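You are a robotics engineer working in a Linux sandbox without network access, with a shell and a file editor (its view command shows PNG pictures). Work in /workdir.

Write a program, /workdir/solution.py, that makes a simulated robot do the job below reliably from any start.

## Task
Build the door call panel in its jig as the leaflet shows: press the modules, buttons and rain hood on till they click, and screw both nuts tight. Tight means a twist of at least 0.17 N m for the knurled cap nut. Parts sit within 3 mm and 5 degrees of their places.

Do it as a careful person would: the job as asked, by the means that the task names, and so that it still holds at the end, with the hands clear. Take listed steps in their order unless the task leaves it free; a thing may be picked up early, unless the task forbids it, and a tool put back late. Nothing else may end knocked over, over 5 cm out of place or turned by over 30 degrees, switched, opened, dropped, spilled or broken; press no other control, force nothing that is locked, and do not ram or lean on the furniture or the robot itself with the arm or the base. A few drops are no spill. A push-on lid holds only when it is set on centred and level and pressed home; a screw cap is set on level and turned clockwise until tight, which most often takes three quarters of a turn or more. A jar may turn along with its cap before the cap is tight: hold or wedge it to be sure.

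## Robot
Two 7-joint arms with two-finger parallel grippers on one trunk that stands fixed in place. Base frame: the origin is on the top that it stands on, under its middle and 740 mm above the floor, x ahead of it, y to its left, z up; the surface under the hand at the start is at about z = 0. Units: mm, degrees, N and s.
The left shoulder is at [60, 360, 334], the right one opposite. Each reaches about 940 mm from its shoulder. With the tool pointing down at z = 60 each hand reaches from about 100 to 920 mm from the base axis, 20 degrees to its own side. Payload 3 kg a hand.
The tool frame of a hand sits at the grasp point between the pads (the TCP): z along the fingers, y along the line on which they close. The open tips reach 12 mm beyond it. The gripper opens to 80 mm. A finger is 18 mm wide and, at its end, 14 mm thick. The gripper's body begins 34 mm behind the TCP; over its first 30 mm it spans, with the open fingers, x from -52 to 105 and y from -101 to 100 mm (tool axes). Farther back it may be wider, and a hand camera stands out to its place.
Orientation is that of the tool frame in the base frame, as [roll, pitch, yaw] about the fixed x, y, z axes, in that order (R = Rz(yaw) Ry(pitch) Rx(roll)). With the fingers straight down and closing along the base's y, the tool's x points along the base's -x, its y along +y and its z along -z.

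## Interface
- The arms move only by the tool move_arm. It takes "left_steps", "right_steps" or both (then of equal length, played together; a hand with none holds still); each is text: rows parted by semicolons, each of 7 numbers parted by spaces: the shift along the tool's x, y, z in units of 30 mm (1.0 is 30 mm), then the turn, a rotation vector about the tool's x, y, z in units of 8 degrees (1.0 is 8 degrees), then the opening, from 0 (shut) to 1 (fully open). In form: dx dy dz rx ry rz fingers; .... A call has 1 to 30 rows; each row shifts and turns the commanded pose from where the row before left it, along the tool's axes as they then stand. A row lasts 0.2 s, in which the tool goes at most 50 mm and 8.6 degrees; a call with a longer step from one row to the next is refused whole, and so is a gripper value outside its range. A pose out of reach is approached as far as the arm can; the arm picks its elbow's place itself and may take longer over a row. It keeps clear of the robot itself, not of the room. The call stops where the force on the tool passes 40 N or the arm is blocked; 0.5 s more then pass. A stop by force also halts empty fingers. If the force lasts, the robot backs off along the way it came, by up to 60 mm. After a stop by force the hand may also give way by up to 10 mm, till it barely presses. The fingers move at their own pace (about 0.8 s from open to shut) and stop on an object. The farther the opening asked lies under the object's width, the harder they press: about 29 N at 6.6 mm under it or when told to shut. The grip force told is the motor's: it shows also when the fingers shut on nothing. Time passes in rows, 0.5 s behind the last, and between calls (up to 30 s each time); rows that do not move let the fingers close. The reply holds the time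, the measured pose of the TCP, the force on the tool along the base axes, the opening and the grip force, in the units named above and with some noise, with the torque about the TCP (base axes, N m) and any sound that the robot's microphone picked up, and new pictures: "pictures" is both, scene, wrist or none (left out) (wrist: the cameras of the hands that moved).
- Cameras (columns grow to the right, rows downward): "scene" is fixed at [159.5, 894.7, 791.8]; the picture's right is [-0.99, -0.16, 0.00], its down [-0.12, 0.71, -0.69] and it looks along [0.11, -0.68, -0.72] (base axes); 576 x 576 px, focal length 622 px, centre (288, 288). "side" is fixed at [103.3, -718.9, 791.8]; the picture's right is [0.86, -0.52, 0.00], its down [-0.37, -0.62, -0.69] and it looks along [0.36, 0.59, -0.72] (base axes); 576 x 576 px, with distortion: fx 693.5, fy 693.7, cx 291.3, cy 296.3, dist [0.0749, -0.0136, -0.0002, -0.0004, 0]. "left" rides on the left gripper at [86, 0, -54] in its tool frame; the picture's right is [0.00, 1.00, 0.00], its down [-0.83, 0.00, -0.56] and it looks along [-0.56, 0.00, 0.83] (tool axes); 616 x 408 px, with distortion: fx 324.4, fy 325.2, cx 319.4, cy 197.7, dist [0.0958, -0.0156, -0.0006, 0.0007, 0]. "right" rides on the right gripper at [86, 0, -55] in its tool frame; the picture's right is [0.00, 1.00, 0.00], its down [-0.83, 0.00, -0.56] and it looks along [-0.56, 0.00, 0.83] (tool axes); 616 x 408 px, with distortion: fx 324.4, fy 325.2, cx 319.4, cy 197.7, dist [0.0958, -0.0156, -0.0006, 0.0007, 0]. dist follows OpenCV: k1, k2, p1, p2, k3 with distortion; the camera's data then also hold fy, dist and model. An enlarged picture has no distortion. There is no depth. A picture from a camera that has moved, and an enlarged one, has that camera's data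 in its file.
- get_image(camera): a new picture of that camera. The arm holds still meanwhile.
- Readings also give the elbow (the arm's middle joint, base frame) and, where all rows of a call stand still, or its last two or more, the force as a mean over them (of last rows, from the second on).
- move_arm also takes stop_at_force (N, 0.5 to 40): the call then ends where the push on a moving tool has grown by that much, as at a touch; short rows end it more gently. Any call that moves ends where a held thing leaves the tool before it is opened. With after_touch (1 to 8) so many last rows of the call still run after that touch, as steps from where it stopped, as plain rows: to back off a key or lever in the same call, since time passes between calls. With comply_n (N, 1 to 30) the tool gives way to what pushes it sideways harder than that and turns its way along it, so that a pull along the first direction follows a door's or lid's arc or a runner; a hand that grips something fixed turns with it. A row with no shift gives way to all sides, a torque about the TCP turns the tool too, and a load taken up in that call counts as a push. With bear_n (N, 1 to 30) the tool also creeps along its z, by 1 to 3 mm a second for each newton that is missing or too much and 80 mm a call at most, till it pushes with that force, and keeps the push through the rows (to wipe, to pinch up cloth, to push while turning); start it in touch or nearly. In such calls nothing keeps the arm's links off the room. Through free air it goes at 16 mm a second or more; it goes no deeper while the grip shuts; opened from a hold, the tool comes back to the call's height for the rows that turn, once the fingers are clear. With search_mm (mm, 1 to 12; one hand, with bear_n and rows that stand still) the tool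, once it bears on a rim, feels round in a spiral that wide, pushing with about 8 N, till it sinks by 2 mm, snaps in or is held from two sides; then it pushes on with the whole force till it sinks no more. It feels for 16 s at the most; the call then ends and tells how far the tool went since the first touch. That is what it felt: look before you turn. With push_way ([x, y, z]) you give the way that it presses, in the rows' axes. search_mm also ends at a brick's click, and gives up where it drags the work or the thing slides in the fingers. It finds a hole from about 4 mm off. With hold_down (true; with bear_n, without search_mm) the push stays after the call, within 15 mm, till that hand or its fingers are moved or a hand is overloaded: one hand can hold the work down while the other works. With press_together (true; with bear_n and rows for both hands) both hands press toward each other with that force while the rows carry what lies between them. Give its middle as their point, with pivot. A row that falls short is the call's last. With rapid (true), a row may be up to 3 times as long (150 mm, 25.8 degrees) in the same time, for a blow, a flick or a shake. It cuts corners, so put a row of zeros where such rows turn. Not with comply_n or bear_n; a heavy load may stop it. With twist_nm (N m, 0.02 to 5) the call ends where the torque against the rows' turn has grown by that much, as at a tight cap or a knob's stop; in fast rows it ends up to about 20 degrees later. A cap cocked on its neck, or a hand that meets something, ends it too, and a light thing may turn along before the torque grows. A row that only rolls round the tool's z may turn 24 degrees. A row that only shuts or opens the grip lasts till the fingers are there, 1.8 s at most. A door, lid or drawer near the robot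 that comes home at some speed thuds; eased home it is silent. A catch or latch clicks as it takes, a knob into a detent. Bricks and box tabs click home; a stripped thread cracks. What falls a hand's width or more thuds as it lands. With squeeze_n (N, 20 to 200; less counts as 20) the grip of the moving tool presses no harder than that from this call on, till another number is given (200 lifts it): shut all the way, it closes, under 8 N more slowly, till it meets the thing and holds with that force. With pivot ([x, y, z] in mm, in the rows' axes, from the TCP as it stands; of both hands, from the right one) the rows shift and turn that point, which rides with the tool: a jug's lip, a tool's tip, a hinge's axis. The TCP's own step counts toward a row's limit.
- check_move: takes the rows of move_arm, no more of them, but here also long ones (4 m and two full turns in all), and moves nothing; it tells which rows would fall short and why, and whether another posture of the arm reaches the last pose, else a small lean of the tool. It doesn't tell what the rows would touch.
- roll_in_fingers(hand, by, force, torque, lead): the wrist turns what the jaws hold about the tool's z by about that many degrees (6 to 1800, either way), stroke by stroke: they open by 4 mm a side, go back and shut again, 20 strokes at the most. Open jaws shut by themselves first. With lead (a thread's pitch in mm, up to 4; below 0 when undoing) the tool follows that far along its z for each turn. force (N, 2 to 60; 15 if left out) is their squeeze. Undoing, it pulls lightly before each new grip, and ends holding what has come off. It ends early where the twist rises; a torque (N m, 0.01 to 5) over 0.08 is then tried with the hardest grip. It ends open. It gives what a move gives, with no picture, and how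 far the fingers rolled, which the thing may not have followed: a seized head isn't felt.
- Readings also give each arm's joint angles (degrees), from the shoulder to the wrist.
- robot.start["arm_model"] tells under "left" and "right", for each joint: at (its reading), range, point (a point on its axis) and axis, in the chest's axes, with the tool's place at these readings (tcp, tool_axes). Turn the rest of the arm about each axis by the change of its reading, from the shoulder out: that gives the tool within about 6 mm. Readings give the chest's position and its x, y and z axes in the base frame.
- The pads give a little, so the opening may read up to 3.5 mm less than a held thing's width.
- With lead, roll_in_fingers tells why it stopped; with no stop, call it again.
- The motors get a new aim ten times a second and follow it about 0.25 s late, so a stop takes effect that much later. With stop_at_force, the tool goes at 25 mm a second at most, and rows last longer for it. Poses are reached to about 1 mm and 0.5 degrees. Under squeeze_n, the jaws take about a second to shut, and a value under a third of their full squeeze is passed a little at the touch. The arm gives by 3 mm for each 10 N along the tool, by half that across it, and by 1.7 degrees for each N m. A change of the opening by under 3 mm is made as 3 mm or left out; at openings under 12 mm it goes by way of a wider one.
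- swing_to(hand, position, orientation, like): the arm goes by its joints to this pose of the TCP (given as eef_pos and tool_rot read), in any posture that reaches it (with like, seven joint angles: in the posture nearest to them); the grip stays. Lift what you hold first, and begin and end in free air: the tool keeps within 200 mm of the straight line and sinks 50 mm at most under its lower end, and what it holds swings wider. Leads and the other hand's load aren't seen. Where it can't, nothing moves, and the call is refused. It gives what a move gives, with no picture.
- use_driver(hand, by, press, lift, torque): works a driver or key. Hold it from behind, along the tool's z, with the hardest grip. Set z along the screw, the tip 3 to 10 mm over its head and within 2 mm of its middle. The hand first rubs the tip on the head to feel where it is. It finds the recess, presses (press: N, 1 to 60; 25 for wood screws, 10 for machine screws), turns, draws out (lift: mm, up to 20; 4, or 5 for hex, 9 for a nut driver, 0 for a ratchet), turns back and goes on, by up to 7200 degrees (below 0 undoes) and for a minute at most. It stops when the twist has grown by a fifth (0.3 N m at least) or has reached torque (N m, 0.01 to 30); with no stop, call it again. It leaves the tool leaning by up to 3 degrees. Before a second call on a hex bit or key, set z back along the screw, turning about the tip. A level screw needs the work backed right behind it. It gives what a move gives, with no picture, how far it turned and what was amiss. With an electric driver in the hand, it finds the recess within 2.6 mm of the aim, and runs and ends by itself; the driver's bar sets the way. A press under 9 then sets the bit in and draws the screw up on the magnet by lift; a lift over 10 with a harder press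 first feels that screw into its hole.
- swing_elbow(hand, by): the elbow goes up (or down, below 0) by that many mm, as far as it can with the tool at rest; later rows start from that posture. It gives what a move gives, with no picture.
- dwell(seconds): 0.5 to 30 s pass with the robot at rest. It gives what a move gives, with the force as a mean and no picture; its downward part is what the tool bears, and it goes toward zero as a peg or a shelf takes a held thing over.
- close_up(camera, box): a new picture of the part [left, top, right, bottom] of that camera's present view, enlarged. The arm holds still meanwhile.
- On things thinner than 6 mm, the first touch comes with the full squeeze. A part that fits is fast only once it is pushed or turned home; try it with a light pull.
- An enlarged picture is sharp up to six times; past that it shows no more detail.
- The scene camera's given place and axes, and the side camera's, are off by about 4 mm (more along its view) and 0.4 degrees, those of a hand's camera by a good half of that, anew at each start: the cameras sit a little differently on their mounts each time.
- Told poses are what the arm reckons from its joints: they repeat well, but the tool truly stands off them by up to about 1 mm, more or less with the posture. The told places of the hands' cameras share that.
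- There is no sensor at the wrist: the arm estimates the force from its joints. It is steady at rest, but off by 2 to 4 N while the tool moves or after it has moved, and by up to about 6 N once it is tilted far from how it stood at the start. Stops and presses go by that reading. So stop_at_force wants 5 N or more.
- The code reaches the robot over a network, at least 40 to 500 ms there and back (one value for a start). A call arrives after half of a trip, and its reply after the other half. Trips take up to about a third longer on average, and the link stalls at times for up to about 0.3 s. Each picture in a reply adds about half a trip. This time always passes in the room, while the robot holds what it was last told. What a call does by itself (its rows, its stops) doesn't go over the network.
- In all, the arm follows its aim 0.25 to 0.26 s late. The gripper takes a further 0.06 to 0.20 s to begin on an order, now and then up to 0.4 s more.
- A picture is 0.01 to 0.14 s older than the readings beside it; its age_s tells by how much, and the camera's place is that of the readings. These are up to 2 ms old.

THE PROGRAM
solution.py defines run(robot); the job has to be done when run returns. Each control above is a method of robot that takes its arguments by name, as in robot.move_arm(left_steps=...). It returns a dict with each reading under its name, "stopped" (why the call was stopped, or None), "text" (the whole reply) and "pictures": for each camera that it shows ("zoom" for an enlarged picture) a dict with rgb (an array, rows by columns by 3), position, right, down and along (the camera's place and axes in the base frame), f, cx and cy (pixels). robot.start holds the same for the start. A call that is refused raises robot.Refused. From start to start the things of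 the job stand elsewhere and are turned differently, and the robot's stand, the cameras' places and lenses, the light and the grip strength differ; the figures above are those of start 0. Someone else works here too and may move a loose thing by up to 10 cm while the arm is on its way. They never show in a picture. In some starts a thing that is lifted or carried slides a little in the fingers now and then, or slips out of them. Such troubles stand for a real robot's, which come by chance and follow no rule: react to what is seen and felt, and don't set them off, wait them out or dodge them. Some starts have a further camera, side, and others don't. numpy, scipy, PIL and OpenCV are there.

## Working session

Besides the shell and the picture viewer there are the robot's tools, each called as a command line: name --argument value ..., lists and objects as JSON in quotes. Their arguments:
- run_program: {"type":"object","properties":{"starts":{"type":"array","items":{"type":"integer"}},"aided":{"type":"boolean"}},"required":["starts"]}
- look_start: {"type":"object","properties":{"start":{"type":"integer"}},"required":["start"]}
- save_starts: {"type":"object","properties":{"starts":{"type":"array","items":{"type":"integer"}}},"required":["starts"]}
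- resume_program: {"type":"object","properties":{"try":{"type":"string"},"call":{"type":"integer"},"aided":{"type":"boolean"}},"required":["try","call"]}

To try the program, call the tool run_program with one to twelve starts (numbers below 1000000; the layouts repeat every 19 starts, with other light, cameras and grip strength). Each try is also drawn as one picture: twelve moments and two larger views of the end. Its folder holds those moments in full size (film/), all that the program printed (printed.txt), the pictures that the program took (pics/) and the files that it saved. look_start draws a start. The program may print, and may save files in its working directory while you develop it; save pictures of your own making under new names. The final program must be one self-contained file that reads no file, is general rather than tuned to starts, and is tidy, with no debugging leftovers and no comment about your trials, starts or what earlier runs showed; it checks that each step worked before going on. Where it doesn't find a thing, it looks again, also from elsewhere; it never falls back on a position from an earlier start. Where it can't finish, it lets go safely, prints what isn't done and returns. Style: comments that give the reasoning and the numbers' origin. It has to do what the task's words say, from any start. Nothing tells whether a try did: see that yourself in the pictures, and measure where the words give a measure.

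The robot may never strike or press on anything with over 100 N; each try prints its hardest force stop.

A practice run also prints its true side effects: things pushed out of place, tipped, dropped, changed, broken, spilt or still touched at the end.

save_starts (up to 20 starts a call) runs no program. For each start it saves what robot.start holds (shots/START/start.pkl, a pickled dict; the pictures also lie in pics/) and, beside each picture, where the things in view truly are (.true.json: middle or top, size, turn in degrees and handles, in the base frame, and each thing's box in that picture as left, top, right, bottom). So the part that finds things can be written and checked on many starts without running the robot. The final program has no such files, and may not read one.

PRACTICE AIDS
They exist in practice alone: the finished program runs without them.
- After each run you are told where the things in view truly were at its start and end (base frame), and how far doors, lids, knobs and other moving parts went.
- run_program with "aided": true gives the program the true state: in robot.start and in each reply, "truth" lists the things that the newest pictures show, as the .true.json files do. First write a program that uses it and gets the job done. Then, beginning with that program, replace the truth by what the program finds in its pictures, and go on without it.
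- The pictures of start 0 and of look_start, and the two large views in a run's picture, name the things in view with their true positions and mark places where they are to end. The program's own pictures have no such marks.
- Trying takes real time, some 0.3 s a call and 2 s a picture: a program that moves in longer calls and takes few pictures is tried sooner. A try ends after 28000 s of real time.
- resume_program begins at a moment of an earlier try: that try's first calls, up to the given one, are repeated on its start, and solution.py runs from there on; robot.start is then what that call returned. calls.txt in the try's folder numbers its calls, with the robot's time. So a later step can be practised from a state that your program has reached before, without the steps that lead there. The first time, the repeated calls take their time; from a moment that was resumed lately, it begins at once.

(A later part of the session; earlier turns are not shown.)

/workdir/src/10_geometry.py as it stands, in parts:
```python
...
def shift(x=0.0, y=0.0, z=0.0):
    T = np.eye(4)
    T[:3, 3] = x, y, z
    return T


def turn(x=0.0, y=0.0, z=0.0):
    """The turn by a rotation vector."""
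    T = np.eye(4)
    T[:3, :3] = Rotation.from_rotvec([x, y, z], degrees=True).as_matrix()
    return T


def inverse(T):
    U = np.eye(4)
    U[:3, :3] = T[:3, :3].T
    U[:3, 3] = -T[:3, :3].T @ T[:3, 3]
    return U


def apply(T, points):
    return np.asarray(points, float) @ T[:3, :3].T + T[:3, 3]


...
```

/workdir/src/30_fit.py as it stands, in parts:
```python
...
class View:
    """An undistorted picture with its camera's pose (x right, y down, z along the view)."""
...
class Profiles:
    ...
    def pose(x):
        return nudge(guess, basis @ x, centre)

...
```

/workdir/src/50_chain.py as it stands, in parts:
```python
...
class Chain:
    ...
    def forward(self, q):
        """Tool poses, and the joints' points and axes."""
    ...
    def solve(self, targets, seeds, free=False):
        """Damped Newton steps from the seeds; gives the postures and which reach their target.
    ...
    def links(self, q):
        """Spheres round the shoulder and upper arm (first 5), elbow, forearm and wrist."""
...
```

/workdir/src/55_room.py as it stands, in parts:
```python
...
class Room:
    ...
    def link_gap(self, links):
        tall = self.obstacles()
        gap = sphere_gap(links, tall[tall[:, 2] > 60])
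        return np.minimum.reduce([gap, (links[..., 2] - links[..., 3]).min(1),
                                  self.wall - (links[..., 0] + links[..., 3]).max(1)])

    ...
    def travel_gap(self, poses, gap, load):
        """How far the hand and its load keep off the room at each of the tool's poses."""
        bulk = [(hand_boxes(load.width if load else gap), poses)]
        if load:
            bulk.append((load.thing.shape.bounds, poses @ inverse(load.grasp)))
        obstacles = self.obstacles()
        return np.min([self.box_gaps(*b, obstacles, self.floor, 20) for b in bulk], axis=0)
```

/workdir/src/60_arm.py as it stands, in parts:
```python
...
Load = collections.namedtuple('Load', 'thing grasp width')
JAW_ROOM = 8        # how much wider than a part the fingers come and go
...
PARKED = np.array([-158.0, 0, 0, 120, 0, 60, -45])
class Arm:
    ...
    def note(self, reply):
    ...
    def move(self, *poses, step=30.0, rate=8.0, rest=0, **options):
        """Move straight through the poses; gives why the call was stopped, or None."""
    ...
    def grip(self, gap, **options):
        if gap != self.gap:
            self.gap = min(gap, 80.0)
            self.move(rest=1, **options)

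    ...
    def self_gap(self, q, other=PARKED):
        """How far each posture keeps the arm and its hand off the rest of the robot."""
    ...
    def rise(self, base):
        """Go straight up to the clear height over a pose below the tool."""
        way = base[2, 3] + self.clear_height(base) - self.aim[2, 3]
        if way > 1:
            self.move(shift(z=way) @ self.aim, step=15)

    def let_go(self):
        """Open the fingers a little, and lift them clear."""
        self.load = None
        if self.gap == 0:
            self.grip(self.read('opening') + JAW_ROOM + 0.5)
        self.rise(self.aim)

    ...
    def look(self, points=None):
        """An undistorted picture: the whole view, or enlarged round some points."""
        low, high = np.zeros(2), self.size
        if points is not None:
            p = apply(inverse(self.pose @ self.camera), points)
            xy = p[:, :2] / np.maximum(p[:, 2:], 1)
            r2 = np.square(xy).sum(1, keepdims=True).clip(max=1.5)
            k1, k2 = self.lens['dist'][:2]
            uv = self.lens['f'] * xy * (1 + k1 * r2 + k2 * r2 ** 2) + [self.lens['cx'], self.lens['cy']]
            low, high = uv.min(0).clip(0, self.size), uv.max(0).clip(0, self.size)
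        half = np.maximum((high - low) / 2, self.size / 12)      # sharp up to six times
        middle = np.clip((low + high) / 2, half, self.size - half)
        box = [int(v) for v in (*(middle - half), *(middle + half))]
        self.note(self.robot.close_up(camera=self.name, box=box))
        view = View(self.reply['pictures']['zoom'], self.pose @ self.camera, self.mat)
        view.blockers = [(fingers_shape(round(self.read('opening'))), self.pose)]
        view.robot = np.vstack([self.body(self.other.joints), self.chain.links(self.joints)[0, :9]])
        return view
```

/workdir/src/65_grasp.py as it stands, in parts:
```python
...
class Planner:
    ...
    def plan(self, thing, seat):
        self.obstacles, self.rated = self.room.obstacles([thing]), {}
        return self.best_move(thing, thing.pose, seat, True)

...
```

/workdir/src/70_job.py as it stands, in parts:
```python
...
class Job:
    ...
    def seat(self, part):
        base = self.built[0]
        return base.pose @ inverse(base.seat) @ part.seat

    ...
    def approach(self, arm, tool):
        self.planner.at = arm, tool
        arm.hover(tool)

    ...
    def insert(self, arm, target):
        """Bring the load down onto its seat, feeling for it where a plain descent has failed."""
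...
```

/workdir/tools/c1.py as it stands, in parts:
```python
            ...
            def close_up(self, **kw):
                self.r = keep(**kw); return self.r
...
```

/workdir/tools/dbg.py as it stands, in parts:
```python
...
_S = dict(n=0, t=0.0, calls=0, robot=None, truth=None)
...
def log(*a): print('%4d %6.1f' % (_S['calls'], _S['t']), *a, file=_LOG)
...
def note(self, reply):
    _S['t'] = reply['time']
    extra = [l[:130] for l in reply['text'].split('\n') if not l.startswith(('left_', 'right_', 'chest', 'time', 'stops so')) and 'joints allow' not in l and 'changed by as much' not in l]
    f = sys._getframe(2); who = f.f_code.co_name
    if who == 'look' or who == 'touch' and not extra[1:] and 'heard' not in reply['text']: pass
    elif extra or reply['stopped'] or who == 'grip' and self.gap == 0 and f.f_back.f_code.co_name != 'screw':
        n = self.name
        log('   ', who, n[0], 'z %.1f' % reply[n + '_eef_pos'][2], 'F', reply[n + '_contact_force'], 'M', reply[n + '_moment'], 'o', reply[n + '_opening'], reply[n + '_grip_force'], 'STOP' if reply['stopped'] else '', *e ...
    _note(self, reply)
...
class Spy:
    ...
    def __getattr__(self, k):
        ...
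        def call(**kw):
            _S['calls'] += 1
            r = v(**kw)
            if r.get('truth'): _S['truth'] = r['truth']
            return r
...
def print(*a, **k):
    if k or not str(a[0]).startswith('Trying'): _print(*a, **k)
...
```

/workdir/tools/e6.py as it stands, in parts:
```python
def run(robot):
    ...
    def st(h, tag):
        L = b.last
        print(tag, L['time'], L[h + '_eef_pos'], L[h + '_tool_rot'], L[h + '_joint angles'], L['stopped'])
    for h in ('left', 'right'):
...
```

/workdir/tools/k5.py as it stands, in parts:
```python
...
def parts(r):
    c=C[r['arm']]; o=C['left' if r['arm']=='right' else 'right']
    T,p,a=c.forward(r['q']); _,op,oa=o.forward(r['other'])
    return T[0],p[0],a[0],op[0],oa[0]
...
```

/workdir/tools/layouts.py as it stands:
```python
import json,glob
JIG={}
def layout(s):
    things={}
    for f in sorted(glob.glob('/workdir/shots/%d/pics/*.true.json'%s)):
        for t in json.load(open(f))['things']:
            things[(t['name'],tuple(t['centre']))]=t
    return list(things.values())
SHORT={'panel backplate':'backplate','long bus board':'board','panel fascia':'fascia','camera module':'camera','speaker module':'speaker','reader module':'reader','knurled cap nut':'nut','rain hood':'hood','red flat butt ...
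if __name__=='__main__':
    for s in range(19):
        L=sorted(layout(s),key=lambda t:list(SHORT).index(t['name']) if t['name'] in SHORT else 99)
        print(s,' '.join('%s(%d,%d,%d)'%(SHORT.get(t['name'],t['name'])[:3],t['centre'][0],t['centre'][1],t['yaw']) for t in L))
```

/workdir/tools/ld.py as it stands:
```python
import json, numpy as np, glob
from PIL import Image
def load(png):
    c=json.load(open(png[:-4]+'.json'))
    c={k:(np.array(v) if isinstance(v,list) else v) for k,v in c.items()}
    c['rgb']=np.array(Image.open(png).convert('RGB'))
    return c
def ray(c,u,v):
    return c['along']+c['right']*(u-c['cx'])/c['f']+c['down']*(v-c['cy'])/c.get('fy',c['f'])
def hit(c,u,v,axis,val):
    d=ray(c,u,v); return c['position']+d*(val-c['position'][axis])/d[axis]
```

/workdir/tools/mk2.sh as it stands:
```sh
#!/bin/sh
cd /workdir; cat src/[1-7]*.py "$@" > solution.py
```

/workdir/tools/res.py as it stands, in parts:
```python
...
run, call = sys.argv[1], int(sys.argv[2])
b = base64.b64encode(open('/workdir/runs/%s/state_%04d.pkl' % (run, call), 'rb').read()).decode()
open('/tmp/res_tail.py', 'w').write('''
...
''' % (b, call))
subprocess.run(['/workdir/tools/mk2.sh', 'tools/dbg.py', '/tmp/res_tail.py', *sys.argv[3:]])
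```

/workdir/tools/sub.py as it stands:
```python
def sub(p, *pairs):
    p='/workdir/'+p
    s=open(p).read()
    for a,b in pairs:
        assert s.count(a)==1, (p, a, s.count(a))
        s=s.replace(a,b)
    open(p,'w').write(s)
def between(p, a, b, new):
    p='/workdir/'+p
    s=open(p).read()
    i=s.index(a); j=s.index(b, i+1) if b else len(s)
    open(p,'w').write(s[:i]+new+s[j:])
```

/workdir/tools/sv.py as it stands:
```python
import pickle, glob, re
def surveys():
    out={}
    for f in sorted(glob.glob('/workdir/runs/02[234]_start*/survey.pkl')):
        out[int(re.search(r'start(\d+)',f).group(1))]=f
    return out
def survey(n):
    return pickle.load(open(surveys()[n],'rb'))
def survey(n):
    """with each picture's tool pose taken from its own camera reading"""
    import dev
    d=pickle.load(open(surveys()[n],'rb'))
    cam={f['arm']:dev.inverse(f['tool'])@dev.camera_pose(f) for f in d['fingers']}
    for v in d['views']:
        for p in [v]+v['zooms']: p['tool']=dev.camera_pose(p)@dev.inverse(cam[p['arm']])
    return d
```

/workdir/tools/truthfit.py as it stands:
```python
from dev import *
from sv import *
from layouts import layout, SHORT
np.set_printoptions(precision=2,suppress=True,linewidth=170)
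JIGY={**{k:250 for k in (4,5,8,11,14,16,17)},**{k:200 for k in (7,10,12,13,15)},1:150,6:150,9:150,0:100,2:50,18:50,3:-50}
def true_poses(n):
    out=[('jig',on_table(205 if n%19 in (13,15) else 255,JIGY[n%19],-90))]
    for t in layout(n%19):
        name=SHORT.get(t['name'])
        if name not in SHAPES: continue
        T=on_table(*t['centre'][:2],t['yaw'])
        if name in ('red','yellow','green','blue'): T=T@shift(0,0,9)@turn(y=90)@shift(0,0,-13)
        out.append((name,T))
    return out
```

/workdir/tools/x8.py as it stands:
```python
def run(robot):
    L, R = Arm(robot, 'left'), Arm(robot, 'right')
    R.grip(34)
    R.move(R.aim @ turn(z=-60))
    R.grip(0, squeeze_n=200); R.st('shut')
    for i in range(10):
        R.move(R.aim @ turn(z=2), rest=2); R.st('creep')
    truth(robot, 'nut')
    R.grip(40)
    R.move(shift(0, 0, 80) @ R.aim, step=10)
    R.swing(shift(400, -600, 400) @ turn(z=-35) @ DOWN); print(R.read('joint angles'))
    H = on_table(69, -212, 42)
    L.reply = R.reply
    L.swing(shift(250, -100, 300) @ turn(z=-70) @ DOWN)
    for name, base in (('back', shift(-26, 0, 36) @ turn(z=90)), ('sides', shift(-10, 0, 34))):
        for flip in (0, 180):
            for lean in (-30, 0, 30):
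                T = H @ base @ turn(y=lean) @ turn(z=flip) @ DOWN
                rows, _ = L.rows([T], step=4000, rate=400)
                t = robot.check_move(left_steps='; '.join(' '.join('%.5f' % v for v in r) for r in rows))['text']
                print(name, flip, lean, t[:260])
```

```bash
cd /workdir; python3 - <<'EOF'
import sys; sys.path.insert(0,'tools')
from sub import sub, between
sub('src/60_arm.py',
 ("""        self.note(self.robot.close_up(camera=self.name, box=box))
        view = View(self.reply['pictures']['zoom'], self.pose @ self.camera, self.mat)
""","""        picture = self.robot.close_up(camera=self.name, box=box)['pictures']['zoom']
        view = View(picture, self.pose @ self.camera, self.mat)
"""),
 ("""        low, high = np.zeros(2), self.size
""","""        # The camera's told place strays up to 2 mm from the tool's, so the settled tool's is used.
        self.note(self.robot.dwell(seconds=0.5))
        low, high = np.zeros(2), self.size
"""))
sub('tools/dbg.py', ("""            if r.get('truth'):""","""            if k == 'dwell': _S['last'] = r
            if k == 'close_up' and 'last' in _S:
                n, l = kw['camera'], _S['last']; T = shift(*l[n + '_eef_pos']); T[:3, :3] = Rotation.from_euler('xyz', l[n + '_tool_rot'], degrees=True).as_matrix()
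                print(n, _S['calls'], *apply(inverse(T), r['pictures']['zoom']['position']).round(2), file=open('mounts.txt', 'a'))
            if r.get('truth'):"""))
EOF
tools/mk2.sh tools/dbg.py; python3 -c "import solution"
```

```text
(no output)
```

run_program --starts '[18]' --aided true

```text
start 18: the program ran to its end; ended at 1190 s after 735 calls; force stops 0; side effects: none; picture: runs/032_start18/film.png
truly, at the start (base frame, mm): panel backplate middle [345.0, 41.0, 21.0], turned -96.0 degrees; long bus board middle [322.0, 329.0, 9.0], turned -51.0 degrees; panel fascia middle [456.0, 91.0, 10.0], turned -89.0 degrees; camera module middle [460.0, -260.0, 13.0], turned 108.0 degrees; speaker module middle [363.0, -207.0, 13.0], turned 60.0 degrees; red flat button middle [487.0, -194.0, 9.0], turned -22.0 degrees; yellow flat button middle [432.0, -330.0, 9.0], turned 47.0 degrees; green flat button middle [173.0, -79.0, 9.0], turned 138.0 degrees; blue flat button middle [431.0, -190.0, 9.0], turned 97.0 degrees; reader module middle [489.0, -110.0, 13.0], turned 141.0 degrees; knurled cap nut middle [279.0, -226.0, 7.0], turned -1.0 degrees; knurled cap nut middle [359.0, -431.0, 7.0], turned 85.0 degrees; rain hood middle [70.0, -211.0, 17.0], turned 42.0 degrees; leaflet middle [666.0, 24.0, 133.0], turned -93.0 degrees; sealed screw tub middle [696.0, -450.0, 32.0], turned -86.0 degrees
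truly, at the end (base frame, mm): panel backplate middle [257.0, 51.0, 31.0], turned -90.0 degrees; long bus board middle [257.0, 51.0, 29.0], turned -90.0 degrees; panel fascia middle [456.0, 91.0, 10.0], turned -89.0 degrees; camera module middle [257.0, 149.0, 35.0], turned -90.0 degrees; speaker module middle [257.0, 111.0, 35.0], turned 90.0 degrees; red flat button middle [257.0, 59.0, 35.0], turned -90.0 degrees; yellow flat button middle [257.0, 37.0, 35.0], turned 90.0 degrees; green flat button middle [112.0, -79.0, 13.0], turned -33.0 degrees; blue flat button middle [431.0, -190.0, 9.0], turned 97.0 degrees; reader module middle [489.0, -110.0, 13.0], turned 141.0 degrees; knurled cap nut middle [359.0, -431.0, 7.0], turned 85.0 degrees; rain hood middle [70.0, -211.0, 17.0], turned 42.0 degrees; leaflet middle [666.0, 24.0, 133.0], turned -93.0 degrees
Giving up: the green could not be fitted.
Not done: green, blue, reader, fascia, nut, nut, hood.
```

```bash
cd /workdir; cat > tools/lg.sh <<'EOF'
#!/bin/sh
# lg.sh RUN [from-pattern]: the log without the routine lines
grep -v "identify\|chart_mat\|fit_mount\|fit view_load\|  grip \|  lower" /workdir/runs/$1/log.txt | sed -n "/${2:-PLAN}/,\$p" | cut -c1-${W:-150} | sed 's/  */ /g'
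EOF
chmod +x tools/lg.sh; tools/lg.sh 032_start18 | head -75; awk 'NR%6==1' runs/032_start18/mounts.txt | head -20 | tr '\n' ';'
```

```text
 80 115.3 PLAN backplate cpu 13 left cost 0.8 w 48 lean 0/0 G -0.0 0.0 16.0 180.0 0.0 180.0 -> seat
 97 146.4 fit view_seat panel sup 0.80 by [2.89 -4.06 -1.27 -0.00 0.01 -0.19] 255.8 47.1 -1.3 -0.0 -0.0 -90.0
 104 152.5 fit take backplate sup 0.75 by [1.71 -0.39 -0.49 0.06 -0.02 -0.09] 345.0 41.0 -0.2 -0.1 -0.1 -95.8
 121 175.9 NOTDOWN backplate mean [-0.28 -0.45 5.26] max 8.7
 129 187.3 NOTDOWN backplate mean [-0.21 1.29 5.09] max 7.8
 130 196.2 insert l z 25.5 F [1.7, -1.7, -0.4] M [0.14, 0.1, -0.29] o 47.8 38.4 STOP the left tool went since the first touch: [-0.2, 2.2, -3.4] 
 132 197.4 down backplate mean [-0.44 3.90 1.18] max 1.4
 136 201.6 fit check_seat backplate sup 0.73 by [-0.17 1.38 1.10 0.35 0.06 0.11] 255.6 48.4 9.8 -0.1 0.3 -89.9
 136 201.6 truth panel backplate [255.0, 51.0, 31.0] -90.0 0 mine [255.65 48.32 31.33] -89.9
 136 201.6 PLAN board cpu 14 right cost 3.3 w 28 lean 0/0 G -29.5 0.0 22.6 180.0 0.0 0.0 -> seat
 155 243.8 fit view_seat panel sup 0.74 by [-0.80 2.62 -0.67 0.00 0.00 0.14] 254.8 51.1 9.3 -0.0 0.0 -89.8
 161 257.9 TROUBLE the right arm cannot swing there: it found no way there; nothing moved
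 180 291.4 PLAN board cpu 15 right cost 3.9 w 12 lean 0/0 G -29.5 -0.0 22.6 180.0 0.0 90.0 -> seat
 198 324.2 fit view_seat panel sup 0.76 by [0.35 -1.39 0.01 -0.01 -0.00 -0.01] 255.2 49.7 10.0 0.0 -0.0 -89.8
 206 333.8 fit take board sup 0.76 by [-0.32 0.32 -0.06 -0.04 -0.07 0.21] 322.1 329.5 0.4 0.0 -0.1 -50.8
 225 361.5 down board mean [-0.94 0.46 0.65] max 1.6
 229 366.5 fit check_seat board sup 0.76 by [-0.17 0.19 0.65 -0.15 -0.26 0.27] 255.0 49.9 20.7 0.3 -0.2 -89.5
 229 366.5 truth long bus board [255.0, 51.0, 29.0] -90.0 0 mine [255.17 49.68 28.31] -89.8
 229 366.5 PLAN camera cpu 16 right cost 0.4 w 30 lean 0/0 G -0.0 0.0 21.5 180.0 0.0 0.0 -> seat
 236 376.6 fit view_seat panel sup 0.80 by [0.10 0.62 -0.17 -0.00 0.00 0.05] 255.3 50.3 9.8 -0.0 -0.0 -89.7
 243 384.9 fit take camera sup 0.82 by [0.21 -0.77 0.35 0.00 0.00 0.09] 459.0 -260.2 0.5 -0.0 -0.0 -161.9
 260 410.9 NOTDOWN camera mean [0.36 -0.16 7.15] max 7.2
 261 412.8 TROUBLE the camera does not go onto its seat
 274 434.0 PLAN camera cpu 17 right cost 1.0 w 30 lean -15/-15 G 3.1 0.0 23.5 180.0 15.0 0.0 -> seat
 283 447.6 fit view_seat panel sup 0.66 by [-0.16 -0.01 -0.06 -0.02 -0.00 -0.00] 255.1 50.3 9.9 0.0 -0.0 -89.7
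 290 456.7 fit take camera sup 0.84 by [1.60 -0.27 -0.02 0.01 0.01 0.10] 460.6 -260.5 0.5 -0.0 0.0 -71.8
 308 483.7 down camera mean [0.18 0.33 2.44] max 2.6
 309 486.9 press r z 45.6 F [-0.4, -0.2, -1.9] M [0.05, -0.11, 0.15] o 29.1 38.7 STOP heard: snap
 313 490.8 fit check_seat camera sup 0.74 by [0.37 -0.43 1.28 -0.30 -0.12 0.33] 255.0 148.4 22.8 -0.1 0.3 90.6
 313 490.8 truth camera module [256.0, 148.0, 35.0] -90.0 0 mine [254.62 148.80 34.01] 90.3
 313 490.8 PLAN speaker cpu 19 right cost 0.8 w 30 lean 0/0 G -0.0 0.0 21.5 180.0 0.0 0.0 -> seat
 320 502.8 fit view_seat panel sup 0.66 by [-0.05 -1.04 0.18 0.00 0.01 -0.06] 255.1 49.3 10.2 -0.0 0.0 -89.8
 328 512.2 fit take speaker sup 0.82 by [0.47 -0.98 0.50 -0.01 0.01 0.07] 361.7 -207.8 0.6 -0.0 -0.0 -119.8
 344 535.8 down speaker mean [0.54 0.65 2.14] max 2.2
 345 538.9 press r z 44.2 F [-0.1, -1.3, -1.6] M [0.28, -0.06, 0.15] o 29.3 37.4 STOP heard: snap
 349 543.2 fit check_seat speaker sup 0.76 by [0.42 0.81 0.78 0.15 0.26 0.22] 255.2 110.6 22.6 -0.3 0.1 -89.5
 349 543.2 truth speaker module [256.0, 111.0, 35.0] 90.0 0 mine [254.82 109.75 34.28] -89.8
 349 543.2 PLAN red cpu 22 right cost 5.0 w 30 lean -30/45 G -10.7 0.0 14.9 180.0 -60.0 0.0 -> 510.0 -260.0 0.0 0.0 0.0 120.0
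 357 556.5 fit take red sup 0.77 by [1.94 -0.91 -0.16 0.01 0.02 0.29] 475.1 -189.5 8.9 -141.0 90.0 -162.4
 375 588.4 PLAN red cpu 23 left cost 0.4 w 30 lean 0/0 G -0.0 0.0 21.5 180.0 0.0 0.0 -> seat
 392 619.5 fit view_seat panel sup 0.66 by [0.39 1.59 0.55 -0.02 0.01 -0.17] 255.4 50.8 10.6 -0.0 -0.0 -89.9
 401 630.8 fit take red sup 0.82 by [2.22 -3.57 0.32 0.01 0.01 -0.15] 512.2 -263.6 0.3 -0.0 -0.0 119.8
 420 658.9 down red mean [-0.24 0.34 4.34] max 4.4
 421 661.6 press l z 47.7 F [1.3, -1.7, 2.0] M [0.17, 0.17, -0.28] o 29.3 38.3 STOP
 425 665.5 fit check_seat red sup 0.76 by [0.06 0.39 1.47 0.59 -0.09 -0.58] 255.5 59.7 23.6 -0.1 -0.6 89.5
 425 665.5 truth red flat button [256.0, 59.0, 36.0] -91.0 0 mine [255.44 59.35 34.65] 90.1
 425 665.5 TROUBLE the red is not fast yet
 425 665.5 PLAN red cpu 24 right cost 0.4 w 30 lean 0/0 G -0.0 0.0 21.5 180.0 0.0 180.0 -> seat
 443 701.2 fit take red sup 0.74 by [-0.35 -0.42 0.75 -0.03 0.00 -0.40] 255.1 58.9 22.9 0.0 0.0 89.7
 448 710.5 press r z 42.9 F [0.9, -1.3, 0.3] M [0.02, -0.05, 0.04] o 29.3 37.7 STOP heard: snap
 452 715.4 fit check_seat red sup 0.77 by [-0.42 -0.53 -0.29 -0.18 0.04 0.13] 254.7 58.4 22.6 0.1 0.2 89.8
 452 715.4 truth red flat button [255.0, 59.0, 35.0] -91.0 0 mine [255.10 58.94 35.40] 89.7
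 452 715.4 PLAN yellow cpu 27 left cost 5.3 w 30 lean -30/45 G -9.0 0.0 16.9 180.0 -60.0 0.0 -> 490.0 -340.0 0.0 0.0 0.0 -60.0
 475 757.8 fit take yellow sup 0.81 by [2.88 -0.20 0.02 -0.01 0.02 -0.13] 423.7 -339.1 9.2 134.5 90.0 -178.1
 494 787.9 PLAN yellow cpu 28 right cost 0.7 w 30 lean 0/0 G -0.0 0.0 21.5 180.0 0.0 0.0 -> seat
 517 829.5 fit view_seat panel sup 0.69 by [-0.55 -0.44 -0.31 0.00 0.02 0.20] 254.9 50.4 9.7 -0.0 0.0 -89.7
 525 841.5 fit take yellow sup 0.80 by [-2.24 2.92 0.32 -0.00 0.00 0.35] 487.8 -337.1 0.3 -0.0 -0.0 -59.7
 543 870.3 NOTDOWN yellow mean [0.40 -0.65 4.56] max 4.6
 551 881.6 NOTDOWN yellow mean [-0.30 0.54 5.79] max 5.8
 552 890.0 insert r z 45.7 F [0.3, -0.2, -0.4] M [0.12, -0.1, 0.05] o 29.3 38.1 STOP the right tool went since the first touch: [2.4, -1.6, -3.3]
 554 891.3 down yellow mean [2.07 -0.99 2.58] max 2.7
 555 893.9 press r z 44.3 F [-0.2, -1.0, -0.3] M [0.36, -0.1, 0.14] o 29.3 38.1 STOP heard: snap
 559 898.0 fit check_seat yellow sup 0.79 by [1.44 -0.64 0.96 -0.40 0.20 0.09] 256.4 36.3 22.2 -0.2 -0.4 -89.7
 559 898.0 truth yellow flat button [257.0, 37.0, 35.0] 90.0 0 mine [254.97 36.91 33.79] -89.7
 559 898.0 PLAN green cpu 33 right cost 6.6 w 30 lean -30/45 G -9.0 0.0 16.9 180.0 -60.0 0.0 -> 190.0 -200.0 0.0 0.0 0.0 -90.0
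 569 916.5 fit take green sup 0.74 by [1.04 0.20 0.07 -0.02 -0.02 0.25] 181.3 -87.9 9.3 174.6 90.0 -46.8
 577 930.8 TROUBLE the right arm has no clear way
 590 951.7 PLAN green cpu 36 right cost 6.6 w 30 lean -30/45 G -9.0 0.0 16.9 180.0 -60.0 0.0 -> 190.0 -200.0 0.0 0.0 0.0 -150.0
 599 964.8 fit take green sup 0.73 by [1.28 1.53 -0.23 -0.02 -0.01 0.32] 182.6 -86.3 9.1 173.9 89.9 -47.2
 607 979.6 TROUBLE the right arm has no clear way
 621 1001.3 PLAN green cpu 40 right cost 6.7 w 30 lean -30/45 G -10.7 0.0 17.9 180.0 -60.0 0.0 -> 190.0 -200.0 0.0 0.0 0.0 -120.0
 630 1014.5 fit take green sup 0.74 by [-0.04 0.60 0.01 -0.01 -0.02 0.08] 182.6 -85.7 9.1 175.1 89.9 -45.9
 638 1028.4 TROUBLE the right arm has no clear way
 652 1049.9 PLAN green cpu 44 right cost 6.9 w 30 lean -30/45 G -10.7 0.0 17.9 180.0 -60.0 0.0 -> 110.0 -80.0 0.0 0.0 0.0 180.0
 661 1063.0 fit take green sup 0.74 by [-0.05 1.40 -0.01 -0.02 -0.02 0.07] 182.5 -84.3 9.1 175.4 89.9 -45.5
left 12 85.02 0.16 -54.67;right 46 87.64 0.41 -54.93;right 58 87.64 0.51 -54.93;right 70 87.64 0.51 -54.93;left 116 85.3 0.05 -54.35;right 155 87.31 0.3 -55.91;right 229 85.09 1.75 -55.95;right 283 83.9 -0.6 -55.51;right 328 87.36 -0.54 -55.9;left 392 84.89 0.35 -54.3;right 452 87.1 0.39 -55.8;right 543 87.31 0.66 -56.01;right 585 84.39 -1.69 -55.51;right 678 84.1 -1.65 -55.46;
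```

```bash
cd /workdir; cat tools/plan1.py; cat tools/dev.py | head -40; ls runs/032_start18/*.pkl | tr '\n' ' '
```

```text
import sys,time
from truthfit import *
class FakeRobot:
    def __init__(s,n):
        import pickle
        s.start=pickle.load(open('/workdir/shots/%d/start.pkl'%(n%19),'rb'))
ORDER=[('backplate',0,10),('board',0,20),*[(k,v[0],21.6) for k,v in MODULES.items()],('fascia',0,26),('nut',-STUD_X,45.5),('nut',STUD_X,45.5),('hood',-117.5,36.5)]
def world(n):
    things=[Thing('jig')]+[Thing(*o) for o in ORDER]
    room=Room(things); room.floor=45; room.wall=780-50*(n%19 in (13,15)); room.mat=np.array([[-45,-650],[room.wall-35,850]])
    for k,T in true_poses(n):
        t=room.leaflet if k=='leaflet' else next(t for t in things if t.kind==k and t.pose is None)
        t.pose=T
    r=FakeRobot(n); L,R=Arm(r,'left',room),Arm(r,'right',room); L.other,R.other=R,L
    return things,room,Planner(room,[L,R])
def lean(T): return round(math.copysign(math.degrees(math.acos(min(1,-T[2,2]))),T[2,0]))
if __name__=='__main__':
  for n in map(int,sys.argv[1:]):
    things,room,P=world(n); out=[]; t00=time.time()
    for t in things[1:]:
        for k in range(4):
            t0=time.time(); seat=things[0].pose@t.seat
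            m=P.plan(t,seat); pose=m.result
            if m.arm is None: out.append('%s FAIL'%t.kind); break
            if m.cost>(3 if pose is None else 0 if t.pose[2,2]>.5 else 7): out.append('%s %s %.1f w%d l%d/%d%s'%(t.kind[:3],m.arm.name[0],m.cost,m.width,lean(t.pose@m.grasp),lean(m.target@m.grasp),'' if pose is None else '>(%d,%d)'%tuple(pose[:2,3])))
            if pose is None: break
            t.pose=pose
        t.pose=seat
    print(n,'T%d'%(time.time()-t00),' | '.join(out),flush=True)
import sys, glob, json, os
sys.path.insert(0,'/workdir/tools')
from ld import load
for _f in sorted(glob.glob('/workdir/src/*.py')):
    exec(compile(open(_f).read(),_f,'exec'),globals())
from PIL import Image
def overlay(view, items, scale=1):
    im=cv2.resize(view.rgb,None,fx=scale,fy=scale,interpolation=cv2.INTER_CUBIC)
    for shape,T in items:
        idx=view.visible(shape,T)
        for u,v in (view.project(apply(T,shape.points[idx]))+.5)*scale-.5:
            cv2.circle(im,(int(u*16),int(v*16)),14,(255,0,255),-1,cv2.LINE_AA,4)
    return im
def sheet(ims,out,cols,scale=1.0):
    ims=[cv2.resize(i,None,fx=scale,fy=scale,interpolation=cv2.INTER_AREA) for i in ims]
    w=max(i.shape[1] for i in ims); h=max(i.shape[0] for i in ims); rows=(len(ims)+cols-1)//cols
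    M=np.zeros((h*rows,w*cols,3),np.uint8)
    for k,i in enumerate(ims): M[(k//cols)*h:(k//cols)*h+i.shape[0],(k%cols)*w:(k%cols)*w+i.shape[1]]=i
    Image.fromarray(M).save(out)
def fmt(T): return str(np.r_[T[:3,3],rotvec(T)].round(2).tolist())
def ypr(T): return str(np.r_[T[:3,3],Rotation.from_matrix(T[:3,:3]).as_euler('xyz',degrees=True)].round(2).tolist())
runs/032_start18/state_0080.pkl runs/032_start18/state_0136.pkl runs/032_start18/state_0180.pkl runs/032_start18/state_0229.pkl runs/032_start18/state_0274.pkl runs/032_start18/state_0313.pkl runs/032_start18/state_0349.pkl runs/032_start18/state_0375.pkl runs/032_start18/state_0425.pkl runs/032_start18/state_0452.pkl runs/032_start18/state_0494.pkl runs/032_start18/state_0559.pkl runs/032_start18/state_0590.pkl runs/032_start18/state_0621.pkl runs/032_start18/state_0652.pkl runs/032_start18/state_0683.pkl runs/032_start18/state_0713.pkl 
```

```bash
cd /workdir; cat > tools/dry.py <<'EOF'
"""Dry run of planning and routes on a kinematic stand-in: dry.py N.. | dry.py RUN CALL"""
import sys,time,pickle
from truthfit import *
np.set_printoptions(precision=1, suppress=True, linewidth=200)
class Fake:
    class Refused(Exception): pass
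    def __init__(s,n):
        s.start=pickle.load(open('/workdir/shots/%d/start.pkl'%(n%19),'rb')); s.r={k:v for k,v in s.start.items() if k not in('pictures',)}; s.r['stopped']=None; s.r['text']=''; s.swings=0
    def put(s,a,q):
        T=a.chain.forward(q)[0][0]; n=a.name; s.r=dict(s.r)
        s.r[n+'_joint angles']=list(np.ravel(q)); s.r[n+'_eef_pos']=T[:3,3]; s.r[n+'_tool_rot']=Rotation.from_matrix(T[:3,:3]).as_euler('xyz',degrees=True); return s.r
    def swing_to(s,hand,position,orientation,like):
        s.swings+=1; return s.put(s.arms[hand],np.array(like))
    def check_move(s,**k): return {'text':''}
    def move_arm(s,**k):
        n='left' if 'left_steps' in k else 'right'; a=s.arms[n]; q=np.array(s.r[n+'_joint angles']); T=a.chain.forward(q)[0][0]
        for row in k[n+'_steps'].split(';'):
            v=np.array(row.split(),float); T=T@shift(*v[:3]*30)@turn(*v[3:6]*8); q,ok=a.chain.solve(T[None],q,free=True)
        s.put(a,q); s.r[n+'_opening']=max(v[6]*80,getattr(s,'width',0)); return s.r
def make(n):
    r=Fake(n); job=Job(r); r.arms={a.name:a for a in job.arms}; room=job.room
    room.floor=45; room.wall=780-50*(n%19 in (13,15)); room.mat=np.array([[-45,-650],[room.wall-35,850]])
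    for k,T in true_poses(n):
        t=room.leaflet if k=='leaflet' else next(t for t in room.things if t.kind==k and t.pose is None)
        t.pose=T
    job.jig.seated=True
    for a in job.arms: a.reply=r.put(a,PARKED); a.aim=a.pose
    for a in job.arms: a.reply=r.r
    return r,job
def restore(job,st):
    r=job.room
    for t,d in zip((*r.things,r.leaflet),st['things']): vars(t).update(d)
    vars(r).update(st['room'])
def lean(T): return round(math.copysign(math.degrees(math.acos(min(1,-T[2,2]))),T[2,0]))
def step(r,job,t,m):
    a=m.arm; r.width=0; a.grip(m.width+JAW_ROOM); stage='seat'
    try:
        if m.result is None: job.approach(a,m.target@m.grasp)
        stage='pick'; job.approach(a,t.pose@m.grasp); a.move(t.pose@m.grasp); r.width=m.width; a.grip(0)
        old=t.pose; a.load=Load(t,m.grasp,m.width); t.pose=None; a.rise(a.aim); stage='carry'
        job.approach(a,m.target@m.grasp); a.move(m.target@m.grasp); t.pose=m.target if m.result is None else m.result; a.let_go(); r.width=0
        t.fitted=t.seated=m.result is None
    except Trouble as e:
        job.planner.failures.append(job.planner.at)
        if a.load: t.pose=old; a.let_go()
        return '%s: %s'%(stage,e)
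def play(n,r,job):
    out=[]; t00=time.process_time()
    for t in job.parts:
        for k in range(6):
            if t.fitted: break
            m=job.planner.plan(t,job.seat(t))
            if m.arm is None: out.append('%s NOPLAN'%t.kind); break
            d='%s %s %.1f w%d l%d/%d%s'%(t.kind[:3],m.arm.name[0],m.cost,m.width,lean(t.pose@m.grasp),lean(m.target@m.grasp),'' if m.result is None else '>(%d,%d)'%tuple(m.result[:2,3]))
            e=step(r,job,t,m)
            if e or m.cost>(5 if m.result is None else 9): out.append(d+(' !!'+e if e else ''))
        if not t.fitted: t.pose=job.seat(t); t.fitted=t.seated=True; out.append(t.kind+' FAILED')
    print(n,'T%d'%(time.process_time()-t00),'sw%d'%r.swings,' | '.join(out),flush=True)
if __name__=='__main__':
    if '_' in sys.argv[1]:
        n=int(sys.argv[1].split('start')[1]); r,job=make(n); restore(job,pickle.load(open('/workdir/runs/%s/state_%04d.pkl'%(sys.argv[1],int(sys.argv[2])),'rb'))); play(n,r,job)
    else:
        for n in map(int,sys.argv[1:]): play(n,*make(n))
EOF
cat > /tmp/t1.py <<'EOF'
import sys; sys.path.insert(0,'/workdir/tools')
from dry import *
r,job=make(18); restore(job,pickle.load(open('/workdir/runs/032_start18/state_0559.pkl','rb')))
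t=job.parts[6]; m=job.planner.plan(t,job.seat(t)); a=m.arm
old=Arm.is_clear
def ic(self,path):
    ok=old(self,path)
    if self.load:
        q = np.vstack([np.linspace(a, b, 2 + int(np.abs(b - a).max() / 4)) for a, b in zip(path, path[1:])])
        g=self.self_gap(q,self.other.joints); l=self.room.link_gap(self.chain.links(q)[:, 5:]); tg=self.room.travel_gap(self.chain.forward(q)[0], self.gap, self.load)
        print(len(path),'self',g[[0,-1]],g.min().round(1),g.argmin(),len(q),'link',l.min().round(1),'travel',tg[[0,-1]],tg.min().round(1),tg.argmin(), path[0],path[-1])
    return ok
Arm.is_clear=ic
print(step(r,job,t,m))
EOF
cd tools; OMP_NUM_THREADS=1 OPENBLAS_NUM_THREADS=1 python3 /tmp/t1.py
```

```text
4 self [10.4 69.6] 10.4 0 54 link 139.0 travel [15.2 20. ] 0.4 31 [  73.8    3.5    3.8  160.4  -42.9   40.3 -201.7] [ 62.7   2.    1.9 162.6 -20.7  59.3  -7.6]
carry: the right arm has no clear way
```

```bash
cd /workdir; sed -n 155,163p runs/032_start18/calls.txt | tr '\n' ';'; cat > /tmp/t1.py <<'EOF'
import sys; sys.path.insert(0,'/workdir/tools')
from dry import *
r,job=make(18); restore(job,pickle.load(open('/workdir/runs/032_start18/state_0136.pkl','rb')))
t=job.parts[1]; m=job.planner.plan(t,job.seat(t)); a=m.arm
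old=Arm.swing_along
def sa(self,path,pose=None):
    print('--')
    for q in path: print(q, self.chain.forward(q)[0][0,:3,3], self.self_gap(q[None],self.other.joints))
    old(self,path,pose)
Arm.swing_along=sa
print(step(r,job,t,m)); print(a.chain.low,a.chain.high)
EOF
cd tools; OMP_NUM_THREADS=1 OPENBLAS_NUM_THREADS=1 python3 /tmp/t1.py | tail -22
```

```text
155 244.0 s close_up;156 246.0 s swing_to;157 248.8 s swing_to;158 252.6 s swing_to;159 256.4 s swing_to;160 257.9 s swing_to;161 259.4 s swing_to;162 261.1 s swing_to;163 263.0 s swing_to;[-62.    4.9  -0.1 128.9   0.2  46.  -36.3] [ 309.9 -829.4  228.3] [290.4]
[-30.    6.7  -0.1 132.1   0.3  41.  -33.4] [ 512.4 -621.   196.9] [249.5]
[  2.    8.6  -0.1 135.4   0.4  35.8 -30.5] [ 570.  -342.2  165.4] [223.9]
[ 34.   10.8  -0.1 138.6   0.5  30.4 -27.6] [471.4 -82.9 134. ] [225.7]
[ 66.1  13.4  -0.1 141.7   0.6  24.7 -24.7] [255.6  77.7 102.6] [115.6]
[ 66.1  13.4  -0.1 141.7   0.6  24.7 -24.7] [255.6  77.7 102.6] [115.6]
--
[ 66.1  13.4  -0.1 141.7   0.6  24.7 -24.7] [255.6  77.7 102.6] [115.6]
[ 66.1  13.4  -0.1 141.7   0.6  24.7 -24.7] [255.6  77.7 102.6] [115.6]
[ 67.7  27.8  -0.1 118.1   0.4  33.8 -35.8] [285.1 188.3  96.1] [95.9]
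[ 69.4  41.5  -0.   94.7   0.2  43.7 -46.8] [301.  281.5  89.6] [62.2]
[ 71.1  54.7   0.   71.3   0.   53.9 -57.9] [303.7 352.6  83.1] [32.2]
[ 71.1  54.7   0.   71.3   0.   53.9 -57.9] [303.7 352.6  83.1] [32.2]
--
[ 71.1  54.7   0.   71.4   0.   53.9 -57.9] [303.6 352.4  83.1] [32.2]
[ 71.1  54.7   0.   71.4   0.   53.9 -57.9] [303.6 352.4  83.1] [32.2]
[ 69.4  41.5  -0.   94.7   0.2  43.7 -46.8] [300.9 281.4  89.6] [62.2]
[ 67.7  27.8  -0.1 118.2   0.4  33.8 -35.8] [285.  188.2  96.1] [96.]
[ 66.1  13.4  -0.1 141.7   0.6  24.7 -24.7] [255.6  77.7 102.6] [115.6]
[ 66.1  13.4  -0.1 141.7   0.6  24.7 -24.7] [255.6  77.7 102.6] [115.6]
None
[-164.  -99. -164.    6. -164.  -33. -209.] [164.  99. 164. 174. 164. 179. 119.]
```

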